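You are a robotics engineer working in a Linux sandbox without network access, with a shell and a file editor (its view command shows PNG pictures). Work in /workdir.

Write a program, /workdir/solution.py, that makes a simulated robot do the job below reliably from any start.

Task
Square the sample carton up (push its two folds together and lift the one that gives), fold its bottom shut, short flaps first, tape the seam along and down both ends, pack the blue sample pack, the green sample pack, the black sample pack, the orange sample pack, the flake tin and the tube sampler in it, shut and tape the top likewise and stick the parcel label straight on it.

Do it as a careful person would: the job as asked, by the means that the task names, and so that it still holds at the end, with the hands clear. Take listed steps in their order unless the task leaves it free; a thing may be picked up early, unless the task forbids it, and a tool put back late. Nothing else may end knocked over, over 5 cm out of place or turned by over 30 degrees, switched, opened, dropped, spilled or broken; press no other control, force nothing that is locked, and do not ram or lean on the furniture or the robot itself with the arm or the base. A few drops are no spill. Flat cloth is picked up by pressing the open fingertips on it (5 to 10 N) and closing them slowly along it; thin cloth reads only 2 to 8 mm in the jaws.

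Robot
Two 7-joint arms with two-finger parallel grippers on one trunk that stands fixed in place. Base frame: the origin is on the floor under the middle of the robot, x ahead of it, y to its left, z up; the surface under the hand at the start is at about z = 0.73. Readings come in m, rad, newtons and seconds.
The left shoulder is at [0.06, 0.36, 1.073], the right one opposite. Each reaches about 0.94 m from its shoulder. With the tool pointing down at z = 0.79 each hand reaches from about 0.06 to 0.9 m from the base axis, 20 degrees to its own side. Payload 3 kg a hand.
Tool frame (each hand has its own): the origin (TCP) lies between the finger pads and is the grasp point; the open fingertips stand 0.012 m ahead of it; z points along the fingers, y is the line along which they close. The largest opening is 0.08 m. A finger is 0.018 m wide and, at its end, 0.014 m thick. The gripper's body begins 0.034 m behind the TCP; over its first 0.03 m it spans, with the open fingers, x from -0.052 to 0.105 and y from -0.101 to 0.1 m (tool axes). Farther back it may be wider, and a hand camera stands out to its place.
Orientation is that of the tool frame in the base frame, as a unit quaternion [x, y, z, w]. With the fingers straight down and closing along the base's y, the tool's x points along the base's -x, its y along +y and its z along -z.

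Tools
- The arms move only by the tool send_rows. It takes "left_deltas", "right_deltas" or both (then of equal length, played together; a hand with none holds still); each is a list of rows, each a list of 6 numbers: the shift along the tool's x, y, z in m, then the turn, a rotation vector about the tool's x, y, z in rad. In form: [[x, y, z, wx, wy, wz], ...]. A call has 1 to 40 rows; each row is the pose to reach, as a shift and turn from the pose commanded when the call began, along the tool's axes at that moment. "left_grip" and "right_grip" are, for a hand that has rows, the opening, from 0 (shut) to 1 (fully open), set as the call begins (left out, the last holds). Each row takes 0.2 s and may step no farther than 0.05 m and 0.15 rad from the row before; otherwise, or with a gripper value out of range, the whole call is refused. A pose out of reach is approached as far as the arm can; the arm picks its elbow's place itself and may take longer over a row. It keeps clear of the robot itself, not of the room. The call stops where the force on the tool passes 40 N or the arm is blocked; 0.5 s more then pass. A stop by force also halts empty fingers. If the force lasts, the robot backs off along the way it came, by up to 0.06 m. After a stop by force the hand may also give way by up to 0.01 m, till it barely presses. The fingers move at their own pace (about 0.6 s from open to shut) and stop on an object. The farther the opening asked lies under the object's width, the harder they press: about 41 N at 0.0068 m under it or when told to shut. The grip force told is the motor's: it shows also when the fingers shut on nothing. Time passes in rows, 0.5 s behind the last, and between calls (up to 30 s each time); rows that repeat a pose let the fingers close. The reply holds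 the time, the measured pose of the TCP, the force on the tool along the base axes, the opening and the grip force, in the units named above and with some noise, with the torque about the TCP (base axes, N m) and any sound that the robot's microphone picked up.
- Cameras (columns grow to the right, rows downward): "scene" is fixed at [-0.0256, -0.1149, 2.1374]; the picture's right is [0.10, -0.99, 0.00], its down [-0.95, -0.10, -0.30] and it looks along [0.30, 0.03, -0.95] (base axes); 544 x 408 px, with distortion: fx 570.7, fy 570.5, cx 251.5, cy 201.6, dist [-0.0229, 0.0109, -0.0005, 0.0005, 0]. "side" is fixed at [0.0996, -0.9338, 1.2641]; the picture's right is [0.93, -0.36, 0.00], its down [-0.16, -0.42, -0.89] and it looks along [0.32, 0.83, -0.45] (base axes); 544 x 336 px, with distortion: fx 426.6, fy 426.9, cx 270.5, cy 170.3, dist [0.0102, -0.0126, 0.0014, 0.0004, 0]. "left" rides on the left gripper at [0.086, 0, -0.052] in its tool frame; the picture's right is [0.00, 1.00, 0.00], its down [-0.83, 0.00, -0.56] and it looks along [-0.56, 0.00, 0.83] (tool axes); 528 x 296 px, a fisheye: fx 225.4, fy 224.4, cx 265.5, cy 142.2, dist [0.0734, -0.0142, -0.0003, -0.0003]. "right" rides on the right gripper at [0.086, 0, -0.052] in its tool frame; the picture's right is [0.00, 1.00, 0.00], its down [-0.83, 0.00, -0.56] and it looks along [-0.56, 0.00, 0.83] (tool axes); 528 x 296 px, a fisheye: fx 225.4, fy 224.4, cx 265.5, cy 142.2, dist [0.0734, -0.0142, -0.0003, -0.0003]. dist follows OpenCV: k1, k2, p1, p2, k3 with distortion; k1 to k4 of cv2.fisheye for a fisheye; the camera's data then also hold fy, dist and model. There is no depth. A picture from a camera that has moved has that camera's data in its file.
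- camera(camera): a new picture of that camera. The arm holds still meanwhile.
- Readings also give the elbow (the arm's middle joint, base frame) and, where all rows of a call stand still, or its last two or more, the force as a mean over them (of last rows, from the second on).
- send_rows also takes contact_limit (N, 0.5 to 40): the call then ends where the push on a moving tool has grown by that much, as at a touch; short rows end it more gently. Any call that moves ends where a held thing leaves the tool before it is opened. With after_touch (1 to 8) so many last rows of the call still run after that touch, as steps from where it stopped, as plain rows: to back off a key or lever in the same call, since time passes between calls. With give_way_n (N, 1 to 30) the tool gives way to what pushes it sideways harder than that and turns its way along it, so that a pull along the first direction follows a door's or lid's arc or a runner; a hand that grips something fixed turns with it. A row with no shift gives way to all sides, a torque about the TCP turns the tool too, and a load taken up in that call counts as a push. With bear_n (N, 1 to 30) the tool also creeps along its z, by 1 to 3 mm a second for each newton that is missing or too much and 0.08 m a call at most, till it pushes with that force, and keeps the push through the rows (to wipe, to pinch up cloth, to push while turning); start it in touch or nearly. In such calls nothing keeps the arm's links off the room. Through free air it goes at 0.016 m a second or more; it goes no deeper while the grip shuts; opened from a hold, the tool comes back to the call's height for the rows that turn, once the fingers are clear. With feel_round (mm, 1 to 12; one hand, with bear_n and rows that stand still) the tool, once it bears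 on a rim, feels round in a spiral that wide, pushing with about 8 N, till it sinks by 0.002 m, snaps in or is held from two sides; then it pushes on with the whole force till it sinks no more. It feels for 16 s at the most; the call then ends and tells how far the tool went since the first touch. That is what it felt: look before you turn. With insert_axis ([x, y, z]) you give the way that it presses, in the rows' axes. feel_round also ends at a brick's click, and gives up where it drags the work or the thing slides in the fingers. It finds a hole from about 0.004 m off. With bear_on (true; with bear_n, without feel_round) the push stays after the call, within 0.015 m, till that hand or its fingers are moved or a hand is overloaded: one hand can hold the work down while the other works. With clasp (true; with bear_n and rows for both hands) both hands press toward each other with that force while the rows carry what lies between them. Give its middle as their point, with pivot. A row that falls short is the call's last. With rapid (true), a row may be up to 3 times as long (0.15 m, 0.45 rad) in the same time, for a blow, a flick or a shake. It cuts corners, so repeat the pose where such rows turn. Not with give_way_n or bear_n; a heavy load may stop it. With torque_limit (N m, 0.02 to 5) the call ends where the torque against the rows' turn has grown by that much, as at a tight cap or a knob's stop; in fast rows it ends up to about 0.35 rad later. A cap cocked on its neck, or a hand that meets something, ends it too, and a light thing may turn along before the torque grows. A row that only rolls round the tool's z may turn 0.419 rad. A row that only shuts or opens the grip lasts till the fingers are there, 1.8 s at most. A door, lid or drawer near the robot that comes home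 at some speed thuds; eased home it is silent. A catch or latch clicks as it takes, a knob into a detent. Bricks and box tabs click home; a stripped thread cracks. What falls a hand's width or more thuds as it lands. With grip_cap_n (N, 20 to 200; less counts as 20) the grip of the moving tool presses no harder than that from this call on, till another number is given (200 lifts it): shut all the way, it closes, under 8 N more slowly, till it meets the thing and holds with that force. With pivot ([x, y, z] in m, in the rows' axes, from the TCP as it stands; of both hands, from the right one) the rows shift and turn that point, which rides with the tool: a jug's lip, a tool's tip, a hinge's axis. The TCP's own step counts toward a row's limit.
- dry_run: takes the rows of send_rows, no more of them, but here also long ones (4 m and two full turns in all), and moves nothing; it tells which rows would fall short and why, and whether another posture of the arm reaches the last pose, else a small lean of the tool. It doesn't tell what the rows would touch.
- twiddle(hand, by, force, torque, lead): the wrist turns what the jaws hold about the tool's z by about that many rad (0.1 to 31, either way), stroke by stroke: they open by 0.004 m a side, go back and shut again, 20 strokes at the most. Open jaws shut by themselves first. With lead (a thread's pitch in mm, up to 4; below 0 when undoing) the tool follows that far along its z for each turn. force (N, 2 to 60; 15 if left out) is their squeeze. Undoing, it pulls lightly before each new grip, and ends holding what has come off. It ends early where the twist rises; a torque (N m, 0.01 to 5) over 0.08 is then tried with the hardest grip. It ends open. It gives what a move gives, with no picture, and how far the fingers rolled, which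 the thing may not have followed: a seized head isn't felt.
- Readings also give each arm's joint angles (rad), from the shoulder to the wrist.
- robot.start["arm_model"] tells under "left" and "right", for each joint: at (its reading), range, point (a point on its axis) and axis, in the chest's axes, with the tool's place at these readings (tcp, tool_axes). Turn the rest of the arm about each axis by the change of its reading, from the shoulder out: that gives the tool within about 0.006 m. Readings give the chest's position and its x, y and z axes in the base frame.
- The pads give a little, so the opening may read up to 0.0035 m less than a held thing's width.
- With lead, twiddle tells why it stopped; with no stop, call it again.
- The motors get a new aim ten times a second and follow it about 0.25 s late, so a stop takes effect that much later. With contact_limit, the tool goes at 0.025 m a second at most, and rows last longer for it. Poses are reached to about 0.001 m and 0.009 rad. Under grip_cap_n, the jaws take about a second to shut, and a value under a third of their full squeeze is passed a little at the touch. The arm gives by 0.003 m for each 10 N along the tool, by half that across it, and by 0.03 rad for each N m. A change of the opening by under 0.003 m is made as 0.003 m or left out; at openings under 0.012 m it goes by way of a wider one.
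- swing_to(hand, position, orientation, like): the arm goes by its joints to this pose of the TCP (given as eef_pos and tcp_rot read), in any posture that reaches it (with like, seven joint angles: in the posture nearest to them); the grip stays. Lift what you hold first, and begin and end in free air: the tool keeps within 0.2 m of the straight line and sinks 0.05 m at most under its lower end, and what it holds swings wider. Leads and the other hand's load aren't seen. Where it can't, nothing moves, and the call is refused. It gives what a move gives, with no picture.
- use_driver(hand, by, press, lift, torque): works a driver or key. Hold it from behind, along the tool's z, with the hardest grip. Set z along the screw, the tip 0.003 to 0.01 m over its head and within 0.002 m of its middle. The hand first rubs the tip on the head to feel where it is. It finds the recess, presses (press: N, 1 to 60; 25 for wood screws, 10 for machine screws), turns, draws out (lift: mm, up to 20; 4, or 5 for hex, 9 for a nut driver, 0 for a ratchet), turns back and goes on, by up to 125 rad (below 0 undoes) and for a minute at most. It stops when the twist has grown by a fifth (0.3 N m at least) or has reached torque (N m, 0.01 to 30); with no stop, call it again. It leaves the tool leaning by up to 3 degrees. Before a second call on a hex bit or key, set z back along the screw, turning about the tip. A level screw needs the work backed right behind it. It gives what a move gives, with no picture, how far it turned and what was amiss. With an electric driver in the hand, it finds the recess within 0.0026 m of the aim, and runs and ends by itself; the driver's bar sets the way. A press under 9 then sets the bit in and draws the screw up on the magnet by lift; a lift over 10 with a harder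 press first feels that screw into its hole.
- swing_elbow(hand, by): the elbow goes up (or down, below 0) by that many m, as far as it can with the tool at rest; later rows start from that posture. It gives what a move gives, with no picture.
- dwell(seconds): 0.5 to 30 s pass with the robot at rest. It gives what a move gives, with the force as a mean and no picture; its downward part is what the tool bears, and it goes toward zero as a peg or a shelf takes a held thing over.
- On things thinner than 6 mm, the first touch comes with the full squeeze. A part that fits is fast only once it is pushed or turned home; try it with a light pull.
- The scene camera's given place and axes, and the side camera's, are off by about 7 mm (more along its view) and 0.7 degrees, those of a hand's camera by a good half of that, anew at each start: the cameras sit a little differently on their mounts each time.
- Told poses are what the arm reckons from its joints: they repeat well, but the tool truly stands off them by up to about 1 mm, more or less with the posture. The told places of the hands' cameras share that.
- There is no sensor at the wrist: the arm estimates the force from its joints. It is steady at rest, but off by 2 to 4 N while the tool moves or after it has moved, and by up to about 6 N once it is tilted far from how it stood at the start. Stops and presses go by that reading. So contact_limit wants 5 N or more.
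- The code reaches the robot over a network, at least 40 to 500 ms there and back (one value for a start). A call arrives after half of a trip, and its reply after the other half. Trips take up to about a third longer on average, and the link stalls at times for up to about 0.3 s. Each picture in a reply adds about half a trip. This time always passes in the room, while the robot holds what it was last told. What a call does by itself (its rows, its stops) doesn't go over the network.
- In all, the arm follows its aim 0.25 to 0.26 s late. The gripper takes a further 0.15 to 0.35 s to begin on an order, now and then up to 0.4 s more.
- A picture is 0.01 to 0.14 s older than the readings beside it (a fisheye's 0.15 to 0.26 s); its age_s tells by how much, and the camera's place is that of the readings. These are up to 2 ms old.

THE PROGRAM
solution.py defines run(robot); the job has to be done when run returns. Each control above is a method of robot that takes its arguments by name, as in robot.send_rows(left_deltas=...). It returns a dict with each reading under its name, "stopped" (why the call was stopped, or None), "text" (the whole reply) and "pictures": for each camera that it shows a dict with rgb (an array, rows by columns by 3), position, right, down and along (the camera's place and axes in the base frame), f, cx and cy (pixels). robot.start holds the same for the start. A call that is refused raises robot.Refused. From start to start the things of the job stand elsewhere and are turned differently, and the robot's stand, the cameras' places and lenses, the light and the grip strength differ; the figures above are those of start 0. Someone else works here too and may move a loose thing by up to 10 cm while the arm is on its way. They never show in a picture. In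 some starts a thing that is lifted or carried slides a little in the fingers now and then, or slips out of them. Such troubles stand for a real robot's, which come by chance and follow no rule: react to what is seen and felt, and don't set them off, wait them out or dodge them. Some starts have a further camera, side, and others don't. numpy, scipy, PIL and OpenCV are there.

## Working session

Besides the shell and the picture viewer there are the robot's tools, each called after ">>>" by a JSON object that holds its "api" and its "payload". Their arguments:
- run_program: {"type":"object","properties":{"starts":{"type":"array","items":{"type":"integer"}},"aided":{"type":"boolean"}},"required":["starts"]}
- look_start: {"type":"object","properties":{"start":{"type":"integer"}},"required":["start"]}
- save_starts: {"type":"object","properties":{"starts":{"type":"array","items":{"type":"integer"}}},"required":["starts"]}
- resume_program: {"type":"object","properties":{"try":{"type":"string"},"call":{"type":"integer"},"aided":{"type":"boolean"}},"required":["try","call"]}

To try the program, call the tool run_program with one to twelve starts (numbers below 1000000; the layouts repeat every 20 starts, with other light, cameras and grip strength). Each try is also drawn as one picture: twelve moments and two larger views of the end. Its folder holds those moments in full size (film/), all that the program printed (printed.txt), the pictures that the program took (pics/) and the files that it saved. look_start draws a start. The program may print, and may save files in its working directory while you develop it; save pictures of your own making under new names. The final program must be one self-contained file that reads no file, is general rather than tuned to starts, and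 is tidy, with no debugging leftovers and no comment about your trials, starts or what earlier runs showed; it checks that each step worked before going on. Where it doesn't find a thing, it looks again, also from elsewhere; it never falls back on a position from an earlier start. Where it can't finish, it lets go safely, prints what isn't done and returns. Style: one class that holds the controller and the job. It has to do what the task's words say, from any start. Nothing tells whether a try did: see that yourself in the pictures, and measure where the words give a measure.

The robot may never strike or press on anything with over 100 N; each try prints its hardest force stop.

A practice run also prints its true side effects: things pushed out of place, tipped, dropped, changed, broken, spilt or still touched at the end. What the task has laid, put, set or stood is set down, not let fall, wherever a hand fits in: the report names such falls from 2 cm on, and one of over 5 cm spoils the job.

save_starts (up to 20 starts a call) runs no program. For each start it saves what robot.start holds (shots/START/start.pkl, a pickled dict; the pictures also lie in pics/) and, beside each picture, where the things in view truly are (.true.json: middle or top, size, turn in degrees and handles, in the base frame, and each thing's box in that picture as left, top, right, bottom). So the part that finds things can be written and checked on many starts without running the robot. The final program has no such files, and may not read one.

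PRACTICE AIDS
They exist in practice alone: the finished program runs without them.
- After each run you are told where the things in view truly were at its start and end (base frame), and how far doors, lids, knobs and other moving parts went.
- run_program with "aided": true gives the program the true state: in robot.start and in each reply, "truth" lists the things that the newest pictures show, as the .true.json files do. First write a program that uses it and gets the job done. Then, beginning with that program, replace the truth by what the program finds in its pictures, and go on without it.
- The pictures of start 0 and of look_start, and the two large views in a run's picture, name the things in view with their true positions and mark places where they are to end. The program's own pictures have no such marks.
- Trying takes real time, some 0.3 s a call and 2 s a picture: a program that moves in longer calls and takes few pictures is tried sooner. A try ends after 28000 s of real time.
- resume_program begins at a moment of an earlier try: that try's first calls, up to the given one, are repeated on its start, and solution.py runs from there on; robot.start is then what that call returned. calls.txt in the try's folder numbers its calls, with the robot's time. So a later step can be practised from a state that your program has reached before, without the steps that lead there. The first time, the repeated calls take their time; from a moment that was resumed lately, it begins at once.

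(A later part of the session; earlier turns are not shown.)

```bash
cd /workdir; cat src/p0_head.py src/p0b_ways.py
```

```text
"""Set up, pack, tape and label the sample carton with two arms and their hand cameras."""
from contextlib import suppress
from functools import partial
from itertools import pairwise, product
from operator import itemgetter

import cv2
import numpy as np
from scipy.spatial.transform import Rotation

X, Y, Z = np.eye(3)
HANDS = ('left', 'right')
OUTWARD = {'left': Y, 'right': -Y}
OTHER = {'left': 'right', 'right': 'left'}
SHOULDERS = {hand: (0.06, 0, 1.073) + OUTWARD[hand] * 0.36 for hand in HANDS}

# Sizes of the things of the job, in metres.
TABLE = 0.73
CLEAR = 1.08
LENGTH, WIDTH, WALL, FLAP, CARD = 0.23, 0.16, 0.101, 0.08, 0.0033
BOARD = (0.33, 0.22, 0.011)
FEEDER = 0.075
LABEL = (0.114, 0.076)
PACK = (0.103, 0.056, 0.023)

# The tape gun as it lies, from the middle of its handle (x forward, y toward its roll), and that point's height.
DISC, ROLLER, GRIP = np.array([[0.1305, 0.026, 0], [0.234, -0.033, 0], [0.044, 0, -0.002]])
GUN_LEVEL = 0.759
SEAT = (GRIP, np.diag([-1.0, 1, -1]))

# Ways to shift the gun a little, the least first, where the hand does not fit over its handle.
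GUN_SHIFTS = sorted((shift for shift in product(np.arange(5) * 0.01, np.arange(-2, 5) * 0.01, [0]) if np.hypot(*shift[:2]) < 0.042),
                    key=np.linalg.norm)

# Heights over the table: the rim of the carton standing on its flaps and on its bottom, and where it is clasped.
HIGH_RIM, LOW_RIM, CLASP = 0.1815, 0.104, 0.121
BITE = 0.012

# What is known of the carton: x, y, its turn and its corner's angle; once it stands, also its upper flaps' angles and its rim's height.
CORNER, LONG, SHORT, RIM = 3, slice(4, 8, 2), slice(5, 8, 2), 8

# Ways to slide the flat carton, the shortest first; where the fingers go at its folds, and its outline.
SLIDES = sorted(product(np.r_[-0.05:0.02:0.005, 0.02:0.09:0.02], np.arange(-6, 7) * 0.015, range(-30, 31, 10)),
                key=lambda slide: np.linalg.norm(np.multiply(slide, (1, 1, 0.002))))
FINGER_ROOM = np.r_[np.linspace((-0.137, -0.045, 0), (-0.137, 0.045, 0), 9), np.linspace((0.298, -0.016, 0), (0.298, 0.016, 0), 4)]
FLAT_ROOM = np.array([*FINGER_ROOM, *product(np.linspace(-0.112, 0.262, 20), np.linspace(-0.13, 0.13, 9), [0])])

# Round the standing carton: its walls, and the tips of its spread flaps.
FOOTPRINT = np.array([*product(np.linspace(-0.118, 0.118, 9), np.linspace(-0.083, 0.083, 7), [0])])
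WINGS = np.array([*product((-0.115, 0.115), (-0.15, 0.15), [0]), *product((-0.185, 0.185), (-0.08, 0.08), [0])])

# Ways to lean on the carton: the turn from the seam, the lean and the camera's side.
FAR_END_HOLDS = [(180, 12, 1), (180, 12, -1), (180, 0, 1), (180, 0, -1), (180, 25, -1)]
NEAR_END_HOLDS = list(product((90, 45), (25,), (1, -1)))
FOLDS = list(product((1, -1), (1, -1), HANDS))
LEGS = ('far end', 'seam', 'near end', 'cut')
LABEL_ROLLS, LABEL_ASIDE, LAYS = (0, 15, 30, 40), 0.04, list(product((1, -1), (-1, 1)))
PINCHES = list(product(HANDS[::-1], (0, 25, -25), (1, -1)))

# Colours as log(red / green), log(blue / green) and log(green), taken from those of the table top.
CARD_HUE, WHITE_HUE = (0.32, -0.19), (0.16, 0.06)
PAINTS = {'table': (0, 0, -0.1), 'card': (0.35, -0.17, 0), 'white': (0.18, 0.09, 0.55), 'blue': (-0.13, 0.56, -0.3),
          'green': (-0.36, -0.1, 0), 'black': (0.18, 0.14, -0.75), 'orange': (0.75, -0.55, 0), 'wine': (0.88, 0.14, -0.5)}

# The goods: name, size, the paint that marks each besides white, the least share of its top in this paint, and how far it is squeezed.
GOODS = (*((f'{paint} sample pack', PACK, paint, 0.25, 0.0035) for paint in ('blue', 'green', 'black', 'orange')),
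         ('flake tin', (0.08, 0.056, 0.024), 'white', 0.7, 0.0035), ('tube sampler', (0.106, 0.045, 0.033), 'wine', 0.12, 0.002))

# Tool frame: the fingertips' lead over the TCP, the wrist's distance behind it, the hand camera's place and line of sight.
TIP, WRIST = 0.012, 0.207
EYE, SIGHT = np.array([0.086, 0.0, -0.052]), np.array([-0.56, 0.0, 0.828])

# Balls that fill the held gun and the hand (place in the tool frame, radius) and the forearm (back from the wrist, inward, radius).
HAND_BALLS = np.array([[-0.08, 0.026, 0, 0.06], [-0.175, -0.02, 0, 0.04], [0.08, 0, 0, 0.025]]
                      + [[0, y, -0.057, 0.023] for y in np.linspace(-0.08, 0.08, 7)]
                      + [[0, y, -0.085, 0.028] for y in np.linspace(-0.072, 0.072, 5)]
                      + [[-0.033, 0, -0.066, 0.022], [0.092, 0, -0.069, 0.022], [0, 0, -0.14, 0.048], [0, 0, -0.19, 0.05],
                         [0, 0, -0.24, 0.052]])
ARM_BALLS = np.array([[0, 0, 0.062], [0, 0.075, 0.052], [0.07, 0.085, 0.05], [0.13, 0.06, 0.055], [0.2, 0.02, 0.085],
                      [0.28, 0, 0.085]])
LADEN = np.r_[HAND_BALLS[:, 3], ARM_BALLS[:, 2], 0.07, 0.095]
BARE = np.r_[-1, -1, -1, LADEN[3:]]
BOWS = np.array([0 * Z, Z, -X, X, Y, -Y, Z - X, Z + X, -1.5 * X]) * 0.15
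SEEDS = np.array([[0, 0.2, 0, 2.2, twist, 1, roll] for twist in (-1.5, 0, 1.5) for roll in (-2.6, -0.8, 1)])


def vec(*values):
    return np.array(values, float)


def unit(v):
    return v / np.linalg.norm(v, axis=-1, keepdims=True)


def heading(degrees):
    return vec(np.cos(np.radians(degrees)), np.sin(np.radians(degrees)), 0)


def wrap(angle, period=360):
    return (angle + period / 2) % period - period / 2


def spin(axis, degrees):
    return Rotation.from_rotvec(unit(axis) * np.radians(degrees)).as_matrix()


def rotvec(matrix):
    return Rotation.from_matrix(matrix).as_rotvec()


def frame(z, x):
    """Axes with the given z, and x as near to the given one as can be."""
    z = unit(z)
    x = unit(x - z * (x @ z))
    return np.column_stack([x, np.cross(z, x), z])


def lean(toward, degrees, camera):
    """A tool that points down, its wrist leaning to one side, its camera on the given side."""
    angle = np.radians(degrees)
    return frame(-Z * np.cos(angle) - toward * np.sin(angle), camera)


def at_tips(point, axes):
    return point - axes[:, 2] * TIP, axes


def shifted(pose, shift):
    return pose[0] + shift, pose[1]


def carried(pose, pivot, turn, shift):
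    """A pose that is turned about a point and then shifted."""
    return pivot + shift + turn @ (pose[0] - pivot), turn @ pose[1]


def raised(hand, pose, *heights):
    """Poses so much higher, and so much farther out that the wrist keeps its distance from the shoulder."""
    way = []
    for height in heights:
        wrist = pose[0] + Z * height - pose[1][:, 2] * WRIST - SHOULDERS[hand]
        lack = np.sqrt(max(0.325 ** 2 - wrist[2] ** 2, 0)) - np.hypot(*wrist[:2])
        way.append(shifted(pose, Z * height + unit(wrist * (1, 1, 0)) * np.clip(lack, 0, max(height, 0) / 2)))
    return way


def filled(plan, step, turn):
    """A plan with so many poses put in between that no hand steps or turns by more than given."""
    rows = {hand: [] for hand in plan}
    for starts, ends in pairwise(zip(*plan.values())):
        legs = [(end[0] - start[0], rotvec(end[1] @ start[1].T)) for start, end in zip(starts, ends)]
        count = 1 + int(max(max(np.linalg.norm(shift) / step, np.linalg.norm(twist) / turn) for shift, twist in legs))
        for hand, start, (shift, twist) in zip(plan, starts, legs):
            rows[hand] += [carried(start, start[0], Rotation.from_rotvec(twist * part).as_matrix(), shift * part)
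                           for part in np.arange(1, count + 1) / count]
    return rows


def portion(plan, first, last=None):
    return {hand: way[first:last] for hand, way in plan.items()}


def joined(*plans):
    return {hand: [pose for plan in plans for pose in plan[hand]] for hand in plans[0]}


def viewpoint(target, azimuth, tilt, distance):
    """A hand whose camera looks at the target from one side; at a tilt of -34 it looks straight down."""
    axes = lean(heading(azimuth), tilt, heading(azimuth))
    return target - axes @ (SIGHT * distance + EYE), axes


def axes_at(place, height):
    """The point at a height over a place (x, y, turn), and the directions along and across it."""
    return vec(*place[:2], TABLE + height), heading(place[2]), heading(place[2] + 90)


def placed(points, place):
    """Points round a thing that lies at a place, just so high over the table that they meet what stands on it."""
    return vec(*place[:2], TABLE + 0.024) + points @ spin(Z, -place[2])


def block(middle, axes, size):
    """A box as five rows: its middle, its three axes and its half sizes."""
    return np.array([middle, *axes, np.asarray(size) / 2])


def level_block(x, y, yaw, foot, size):
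    along = heading(yaw)
    return block(vec(x, y, foot + size[2] / 2), (along, np.cross(Z, along), Z), size)


def carton_blocks(middle, along, across, up, corner, upper, lower):
    """The walls and flaps of the carton. Flap angles go round from the long side at -across."""
    slant = along * np.cos(np.radians(corner)) + across * np.sin(np.radians(corner))
    square = across * np.cos(np.radians(corner)) - along * np.sin(np.radians(corner))
    sides = ((along, -across, -slant * WIDTH, LENGTH), (slant, -square, along * LENGTH, WIDTH),
             (along, across, slant * WIDTH, LENGTH), (slant, square, -along * LENGTH, WIDTH))
    blocks = []
    for (run, out, offset, length), *angles in zip(sides, upper, lower):
        centre = middle + offset / 2
        blocks.append(block(centre + out * CARD / 2, (run, out, up), (length + CARD, CARD, WALL)))
        hinge = WALL / 2 - (CARD if length == WIDTH else 0)
        for end, angle in zip((up, -up), np.radians(angles)):
            reach = end * np.cos(angle) - out * np.sin(angle)
            face = out * np.cos(angle) + end * np.sin(angle)
            blocks.append(block(centre + end * hinge + reach * FLAP / 2 + face * CARD / 2,
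                                (run, face, reach), (length - CARD, CARD, FLAP)))
    return np.array(blocks)


def carton_shape(x, y, yaw, corner, *standing):
    """The carton lying on its long wall, whose middle is at x, y, or standing there."""
    along, across, angle = heading(yaw), heading(yaw + 90), np.radians(corner)
    if standing:
        *flaps, rim = standing
        return carton_blocks(vec(x, y, TABLE + rim - WALL / 2), along, across, Z, corner, flaps, [90 * (rim < WALL + FLAP / 2)] * 4)
    middle = vec(x, y, TABLE + CARD) + (along * np.cos(angle) + Z * np.sin(angle)) * WIDTH / 2
    return carton_blocks(middle, along, Z, across, corner, [0] * 4, [0] * 4)


def flat_blocks(foot, size):
    """The shape of a box of this size that lies at x, y with some turn."""
    return lambda x, y, yaw: level_block(x, y, yaw, foot, size)[None]


def gun_blocks(x, y, yaw):
    """The red parts of the tape gun as it lies: its handle, and the disc at x, y on its roll."""
    handle = vec(x, y, 0) - spin(Z, yaw) @ (DISC - (0.007, 0, 0))
    return np.array([level_block(*handle[:2], yaw, GUN_LEVEL - 0.013, (0.1265, 0.0217, 0.026))]
                    + [level_block(x, y, turn, GUN_LEVEL + 0.021, (0.07, 0.0139, 0.002)) for turn in np.arange(8) * 22.5])


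def leaflet_blocks(x, y, yaw, depth=0.002):
    """The leaflet, which leans back from its foot at x, y, and so much of the room behind it."""
    up = Z * np.cos(np.radians(27)) + heading(yaw) * np.sin(np.radians(27))
    back = np.cross(heading(yaw + 90), up)
    return block(vec(x, y, TABLE) + up * 0.1485 + back * depth / 2, (heading(yaw + 90), back, up), (0.42, depth, 0.297))[None]


def meets(eye, rays, blocks):
    """Which of the rays from the eye meet any of the blocks."""
    start = np.einsum('bij,bj->bi', blocks[:, 1:4], eye - blocks[:, 0])
    step = np.einsum('bij,nj->nbi', blocks[:, 1:4], rays) + 1e-12
    one, other = (-blocks[:, 4] - start) / step, (blocks[:, 4] - start) / step
    enter, leave = np.minimum(one, other).max(2), np.maximum(one, other).min(2)
    return ((enter < leave) & (leave > 0)).any(1)


def slid(lying, ahead, aside, turn):
    """The flat carton when its middle is shifted along its own axes, and it is turned about that."""
    shift = spin(Z, lying[2]) @ (WIDTH / 2 + ahead, aside, 0) - heading(lying[2] + turn) * WIDTH / 2
    return lying + (*shift[:2], turn, 0)


def drag_plan(lying, goal, turn):
    """Both hands come down on the flat carton, on a line that is turned so far from its length, and slide it to the goal."""
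    def hands(place, *heights):
        top = vec(*place[:2], TABLE + 0.012) + heading(place[2]) * WIDTH / 2
        return astride(top, heading(place[2] + turn), [(0.1, height, 5) for height in heights])

    return joined(hands(lying, 0.1 + WIDTH * np.sin(np.radians(lying[CORNER])), 0.008), *(hands(place, 0.008) for place in np.linspace(lying, goal, 4)[1:]), hands(goal, 0.06))


def squaring_plan(lying, pusher, tilt):
    """One hand stands at the fold that stays. The other pushes the fold that gives, and lifts it on its arc.

    Both lean a little at first, to push on the layers of card that make the carton open. Later the steep wall
    rolls on the body of the hand that stands, which rises with it and moves the carton on. In the last two poses
    that hand takes over on the upper wall, leaning away from the other arm.
    """
    root, along, across = axes_at(lying, 0)
    angles = np.array([lying[CORNER]] * 3 + [angle for angle in (10, 20, 30, 40, 50, 60, 70, 80, 86, 93) if angle > lying[CORNER] + 3])
    sine, cosine = np.sin(np.radians(angles)), np.cos(np.radians(angles))
    hinge = np.maximum(0.008, 0.052 + CARD * sine - 0.075 * cosine)
    stop, over = -LENGTH / 2 - 0.005 - hinge[0], np.r_[0.025, 0 * angles[1:]]
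    press = np.r_[0, 0, np.interp(angles[2:], (2, 10, 30, 65, 93), (0.01, 0.009, 0.002, 0.004, 0.003))]
    aheads = stop + hinge + LENGTH + WIDTH * cosine + 0.009 + CARD * sine - press + np.r_[0.0105, 0.0105, 0 * angles[2:]]
    heights = WIDTH * sine - np.interp(angles, (86, 93), (0, 0.032)) + over
    lifts, parts = np.maximum(0.075 * sine - 0.061, 0) + over + 0.001, np.interp(angles, (20, 45), (1, 0))
    pushing = [at_tips(root + along * ahead + Z * height, spin(across, -11 * part) @ lean(across, tilt * part, along))
               for ahead, height, part in zip(aheads, heights, parts)]
    standing = [at_tips(root + along * (stop + push) + Z * lift, lean(-along, 5 * part, -along)) for push, lift, part in zip(press, lifts, parts)]
    apart = spin(along, 15 * round(along[0]) * OUTWARD[pusher][1])
    top = at_tips(root + along * (aheads[-1] - 0.125) + Z * (WIDTH + 2 * CARD + 0.003), apart @ lean(-along, 15, -along))
    ways = pushing + [pushing[-1], shifted(pushing[-1], Z * 0.12 + along * 0.06)], standing + [top, shifted(top, -along * 0.09 - Z * 0.045)]
    return {hand: raised(hand, way[0], 0.095) + way for hand, way in zip((pusher, OTHER[pusher]), ways)}


def beside(rim, out, points, aside=0):
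    """A hand at one side of the carton: its tips' distance from the middle, their height over the rim, its lean."""
    return [at_tips(rim + out * reach + Z * height, spin(out, aside) @ lean(out, tilt, out)) for reach, height, tilt in points]


def astride(rim, out, points, apart=0):
    """Both hands at facing sides. Where one is behind the other, they lean apart by up to so many degrees."""
    return {hand: beside(rim, out * side, points, -apart * out[0]) for hand, side in zip(HANDS, (1, -1))}


def spreading(half):
    """Points that bend a flap outward from within, and the one to leave by."""
    steps = ((-0.025, 0.11), (-0.025, 0.062), (0.01, 0.055), (0.035, 0.04), (0.05, 0.02), (0.055, 0), (0.05, -0.01))
    return [(half + reach, height, 20) for reach, height in steps], [(half + 0.05, 0.13, 20)]


def closing(half, outside, tilt):
    """Points that push a flap upright from outside and then fold it flat."""
    points = [(half + outside, 0.12, 5)] + [(half + reach, np.interp(reach, (0.035, 0.06, 0.088), (0.062, 0.05, 0.03)), 5)
                                            for reach in np.minimum(outside, (0.088, 0.06, 0.035))]
    for angle, radius in ((0, 0.061), (15, 0.06), (30, 0.06), (45, 0.053), (60, 0.045), (75, 0.045), (94, 0.045)):
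        sine, cosine = np.sin(np.radians(angle)), np.cos(np.radians(angle))
        points.append((half - radius * sine + 0.013 * cosine, 0.004 + radius * cosine + 0.006 * sine, np.clip(angle, 5, tilt)))
    return points


# Works of both hands astride the carton: at which flaps, how far they lean apart, their points and the points to leave by.
SPREAD_LONG, SPREAD_SHORT = (LONG, 0, *spreading(WIDTH / 2)), (SHORT, 0, *spreading(LENGTH / 2))
FOLD_SHORT = (SHORT, 0, closing(LENGTH / 2, 0.028, 15) + [(0.074, -0.034, 15)], [(0.08, 0.02, 15), (0.15, 0.13, 10)])
FOLD_LONG = (LONG, 10, closing(WIDTH / 2, 0.088, 30), [(0.05, 0.05, 30), (0.1, 0.14, 30)])

# The works by which the carton is slid: by its long flaps when they are spread, else between two of its walls.
OPEN_HOLDS = [(LONG, 0, [(0.13, height, 10) for height in (0.1, 0.05, -0.01)], [(0.13, 0.1, 10)])]
WALL_HOLDS = [(flaps, 0, [(wall + 0.02, 0.11, 10), (wall + 0.02, -0.02, 10), (wall + 0.007, -0.02, 10)],
               [(wall + 0.02, -0.02, 10), (wall + 0.02, 0.11, 10)]) for flaps, wall in ((LONG, WIDTH / 2 + CARD), (SHORT, LENGTH / 2 + CARD))]


def work_plan(rim, places, work, flip):
    """Both hands do a work on the carton at the first place, slide it through the others, and leave it."""
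    flaps, apart, points, leave = work
    stages = [(places[0], points), *((place, points[-1:]) for place in places[1:]), (places[-1], leave)]
    return joined(*(astride(vec(*place[:2], TABLE + rim), heading(place[2] + flip + 90 * (flaps is LONG)), points, apart)
                    for place, points in stages))


def work_plans(rim, places, *works):
    return [work_plan(rim, places, work, flip) for work in works for flip in (0, 180)]


def slide_places(start, goal):
    return np.linspace(start[:3], (*goal[:2], start[2] + wrap(goal[2] - start[2], 180)), 5)


def long_flap_stages(rim, along, across, end, side, holder):
    """One hand, open, comes down on both short flaps while the other still keeps its own down by the hinge.

    That holder is tilted, to bear on the stack with the tin and spare the tube. The other hand then shuts the long
    flap that faces it, and the holder the one on its own side.
    Each stage is a hand, its way, its opening, the length of its steps and the force with which it then bears.
    """
    axes = spin(across, 8.5) @ lean(across * side, 15, across * side)
    along, across, helper = along * end, across * side, OTHER[holder]
    closers = [beside(rim, out, closing(WIDTH / 2, 0.088, 30)) for out in (across, -across)]
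    hold = [at_tips(rim + along * ahead + across * 0.036 + Z * height, axes)
            for ahead, height in ((0.03, 0.11), (0.014, 0.068), (0.01, 0.03), (0.002, -0.008))]
    return [(helper, beside(rim - across * 0.02, -along, [(0.085, 0.014, 35), (0.098, 0.009, 40), (0.098, 0.005, 40)]), 0.048, 0.006, 0),
            (holder, beside(rim, along, [(0.095, 0.06, 15), (0.11, 0.12, 0)]) + hold[:2], 0.08, 0.04, 0),
            (holder, hold[2:], 0.08, 0.008, 20),
            (helper, beside(rim, -along, [(0.13, 0.07, 40), (0.19, 0.12, 20)])
             + beside(rim, unit(-along - across), [(0.22, 0.12, 10)]) + closers[1][:2], 0.048, 0.04, 0),
            (helper, closers[1][2:], 0.048, 0.008, 18),
            (holder, [shifted(hold[-1], across * 0.04 + Z * 0.09)] + closers[0][:2], 0.048, 0.03, 0),
            (holder, closers[0][2:], 0.048, 0.008, 0)]


def short_flap_plan(rim, along, end, holder):
    return astride(rim, along * end * OUTWARD[holder][1], closing(LENGTH / 2, 0.088, 15) + [(0.074, -0.004, 15)])


def folding_plan(rim, along, across, end, side, holder):
    """The chief poses of both hands as they shut the top."""
    plan = {hand: way[:2] + way[5::3] for hand, way in short_flap_plan(rim, along, end, holder).items()}
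    poses = {hand: way[-1] for hand, way in plan.items()}
    for hand, way, _, step, _ in long_flap_stages(rim, along, across, end, side, holder):
        for poses[hand] in way[::-3][::-1] if step < 0.02 else way:
            plan = {each: plan[each] + [pose] for each, pose in poses.items()}
    return joined(plan, astride(rim, across * side * OUTWARD[holder][1], FOLD_LONG[3]))


def pressing(point, toward, tilt, camera):
    """A hand that comes down to press on a point, leaning to one side, with its camera on that side (1) or not (-1)."""
    return [at_tips(point + Z * height, lean(toward, tilt, toward * camera)) for height in (0.1, 0.008)]


def gun_grip(place, seat=SEAT):
    """The hand on the tape gun that lies with its disc at x, y and some turn."""
    turn = spin(Z, place[2])
    return vec(*place[:2], GUN_LEVEL) + turn @ (seat[0] - DISC), turn @ seat[1]


def gun_nip(place, pitch):
    """The fingertips on just the top of the gun's handle, the hand leaning forward."""
    forward = heading(place[2])
    return at_tips(gun_grip(place)[0] + Z * 0.007, lean(forward, pitch, -forward))


def stroke(rim, along, points, seat=SEAT):
    """The right hand with the tape gun: the roller's place along the seam, its height over the rim, the gun's pitch."""
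    way = []
    for ahead, height, pitch in points:
        gun = spin(np.cross(Z, along), pitch) @ np.column_stack([along, Z, np.cross(along, Z)])
        way.append((rim + along * ahead + Z * height + gun @ (seat[0] - ROLLER), gun @ seat[1]))
    return way


def rolling(*contacts):
    """Points of a stroke at which the roller presses on the carton. The wrist gives mostly across the gun."""
    points = []
    for ahead, height, normal, pitch, force in contacts:
        out, soft = heading(normal)[:2], heading(80 - pitch)[:2]
        points.append((*vec(ahead, height) + out * (0.0125 - 0.00025 * force) - soft * (soft @ out) * 0.00115 * force, pitch))
    return points


END = LENGTH / 2 + CARD
FAR_END = [(0.15, 0.1, 85), (0.145, -0.058, 90)] + rolling(
    (END, -0.058, 0, 90, 7), (END, -0.004, 0, 89, 7), (END - 0.001, 0, 30, 87, 7), (END - 0.003, 0.002, 60, 85, 9),
    (END - 0.005, CARD, 90, 82, 11), (0.075, CARD, 90, 72, 12))
SEAM = rolling((0.02, CARD, 90, 55, 11), (-0.09, CARD, 90, 42, 9))
NEAR_END = (rolling((0.005 - END, CARD, 90, 40, 8), (0.003 - END, 0.002, 120, 38, 3)) + [(-0.134, 0.003, 37), (-0.137, -0.008, 36)]
            + rolling((-END, -0.008, 180, 36, 6), (-END, -0.06, 180, 40, 7)))
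CUT = rolling(*((-END, -0.06, 180, pitch, 6) for pitch in (47, 50, 53, 56)))
GUN_AWAY = [(-0.16, -0.05, 48), (-0.16, 0.1, 55)]
WHOLE_STROKE = [*FAR_END[:2], FAR_END[-1], NEAR_END[-1], CUT[1], *GUN_AWAY]


def leaving(pose, away):
    """The left hand rises off the carton and goes aside."""
    return [shifted(pose, shift) for shift in (Z * 0.03, Z * 0.08 + away * 0.08, Z * 0.15 + Y * 0.2)]


def far_end_plan(rim, along, turn, tilt, camera):
    """The left hand comes down on the near end and leaves again, while the gun goes up the far end."""
    high, low = pressing(rim - along * 0.075, spin(Z, turn) @ along, tilt, camera)
    return {'left': [high, low, low, low, *leaving(low, np.cross(Z, along) - along * 0.7)[1:]],
            'right': stroke(rim, along, itemgetter(0, 1, 4, 7, 7, 7)(FAR_END))}


def near_end_plan(rim, along, turn, tilt, camera):
    """The left hand comes down on the far end and leaves again, while the gun goes down the near end."""
    high, low = pressing(rim + along * 0.07 + np.cross(Z, along) * 0.035, spin(Z, turn) @ along, tilt, camera)
    return {'left': [high, low, low, low, *leaving(low, np.cross(Z, along))[1:]],
            'right': stroke(rim, along, [SEAM[-1], SEAM[-1], NEAR_END[-1], CUT[1], GUN_AWAY[1], GUN_AWAY[1]])}


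def clasp_pose(point, out, up, tilt):
    """A hand whose open fingertips stand on the wall that faces out, leaning about their edge toward up."""
    axes = frame(-out * np.cos(np.radians(tilt)) - up * np.sin(np.radians(tilt)), -up)
    edge = 0.009 * np.sign(tilt)
    return point + up * edge - axes @ vec(-edge, 0, TIP), axes


def turn_over_plan(foot, out):
    """Both hands clasp the carton between its long walls, the left at out, and roll it over."""
    steps = [(0, CLASP + 0.1, 0.04), (0, CLASP, 0.025), (0, CLASP, 0.008), (0, CLASP, 0)]
    for angle in range(0, 181, 15):
        cosine, sine = np.cos(np.radians(angle)), np.sin(np.radians(angle))
        lowest = max(CLASP * cosine, (CLASP - WALL - FLAP) * cosine) + END * sine
        steps.append((angle, max(lowest + 0.02, 0.19 * min(angle, 180 - angle, 60) / 60), 0))
    steps += [(180, WALL + FLAP + CARD - CLASP + lift, gap) for lift, gap in ((0, 0), (0, 0.025), (0.16, 0.04))]
    return {hand: [clasp_pose(foot + Z * height + out * (WIDTH / 2 + CARD + gap) * side, out * side, spin(out, angle) @ Z,
                              np.interp(angle, (30, 150), (10, -13)))
                   for angle, height, gap in steps] for hand, side in zip(HANDS, (1, -1))}


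def stand_up_plan(lying, goal, hand, slant, camera, flip=0):
    """A hand pinches the lying carton by its upper bottom flap, tips it upright and sets it down at the goal."""
    run, foot = heading(lying[2]), vec(*goal[:2], TABLE)
    axis, corner = np.cross(Z, run), np.radians(lying[3])
    middle = vec(*lying[:2], TABLE + CARD) + (run * np.cos(corner) + Z * np.sin(corner)) * WIDTH / 2
    tip = 2 * middle - vec(*lying[:2], TABLE + CARD / 2) - axis * (WALL / 2 + FLAP)
    pinch = (tip + axis * 0.013, frame(spin(Z, slant) @ axis, run * camera))
    yaw = wrap(goal[2] - lying[2] + flip)
    way = [shifted(pinch, -axis * 0.035 + Z * 0.1), shifted(pinch, -axis * 0.035), pinch]
    for tipped, height, part in ((0, 0.11, 0), (30, 0.17, 0), (60, 0.19, 0.2), (90, 0.18, 0.5), (90, 0.16, 1), (90, 0.1315, 1)):
        place = middle + (foot - middle) * part
        way.append(carried(pinch, middle, spin(Z, yaw * part) @ spin(run, -tipped), vec(*place[:2], TABLE + height) - middle))
    return {hand: way}


def gripping(point, camera):
    """A hand over one of the goods, its camera raised so far that it clears the carton's wall later."""
    return at_tips(point, lean(-camera, 20, camera))


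def packing_way(place, index, side):
    """A hand lowers one of the goods on its stack, leaning so that it clears that end of the carton.

    The two stacks grow by turns. Over the second the hand leans less, to clear the first.
    """
    (_, width, height), second, (foot, along, across) = GOODS[index][1], index % 2, axes_at(place, 0)
    out, camera, level = along * (1 - 2 * second), across * side, 2 * CARD + PACK[2] * (index // 2)
    tilt = spin(np.cross(out, Z), 20 if second else 24)
    edge = foot + camera * 0.004 + out * ((0.039 if second else 0.045) - width / 2) + Z * (level + 0.002)
    pose = carried(gripping(edge + out * width / 2 + Z * (height - BITE), camera), edge, tilt, 0)
    return [shifted(pose, -out * aside + Z * lift) for aside, lift in ((0.018, 0.22 - level), (0.012, 0.06), (0.005, 0.02), (0, 0))]


def label_pinch(place, roll):
    """The right hand slips a finger under the label's free end and lifts that end; shut, it then peels the label off."""
    forward = heading(place[2])
    end = vec(*place[:2], TABLE + FEEDER) - forward * LABEL[0] / 2
    axes = lean(-forward, 35, np.cross(Z, forward)) @ spin(Y, roll)
    steps = ((0, -0.05, 0.08), (0.002, 0, 0.0265), (0.0224, 0, -0.0025), (0.027, 0, 0.018), (0.028, 0, 0.04), (0.03, 0, 0.07), (0.06, 0, 0.17))
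    return {'right': [at_tips(end + spin(Z, place[2]) @ step, axes) for step in steps]}


def label_arc(place, roll, end, side):
    """The right hand sets the hanging label's far end down on the carton, beside the seam, and swings the rest about it."""
    top, along, across = axes_at(place, LOW_RIM + CARD)
    spot, along = top + across * side * LABEL_ASIDE, along * end
    axes = lean(-along, 20, np.cross(Z, along)) @ spin(Y, roll)
    end = spot + along * LABEL[0] / 2 + (Z * 0.94 - along * 0.34) * 0.02
    steps = ((76, 0.1), (76, 0.02), (76, -0.002), (62, -0.001), (48, -0.001), (34, -0.001), (20, -0.001), (8, -0.001), (0, -0.002))
    return {'right': [at_tips(end + spin(np.cross(Z, along), angle) @ along * -0.076 + Z * lift, axes) for angle, lift in steps]}


# Stages of the job at a place of the carton: each is a list of plans, of which one has to be within reach.

def work_stages(rim, works, place):
    for work in works:
        yield work_plans(rim, [place], work)


def bottom_stages(lying, pinches, place):
    yield from work_stages(HIGH_RIM, (FOLD_SHORT, SPREAD_LONG, FOLD_LONG), place)
    yield [stand_up_plan(lying, place, *pinch) for pinch in pinches]


def taping_stages(height, place):
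    rim, along, _ = axes_at(place, height)
    yield [{'right': stroke(rim, along, WHOLE_STROKE)}]
    yield [far_end_plan(rim, along, *hold) for hold in FAR_END_HOLDS]
    yield [near_end_plan(rim, along, *hold) for hold in NEAR_END_HOLDS]


def turning_stages(place):
    foot, _, across = axes_at(place, 0)
    yield [{hand: way[:2] + way[4:-3:2] + way[-3:] for hand, way in turn_over_plan(foot, across * np.sign(across[1])).items()}]
    yield work_plans(LOW_RIM, [place], SPREAD_LONG)


def packing_stages(place):
    for index in (0, 1):
        yield [{'left': packing_way(place, index, side)} for side in (1, -1)]


def top_stages(place):
    yield [folding_plan(*axes_at(place, LOW_RIM), *fold) for fold in FOLDS]


def label_stages(roll, place):
    yield [label_arc(place, roll, *lay) for lay in LAYS]
```

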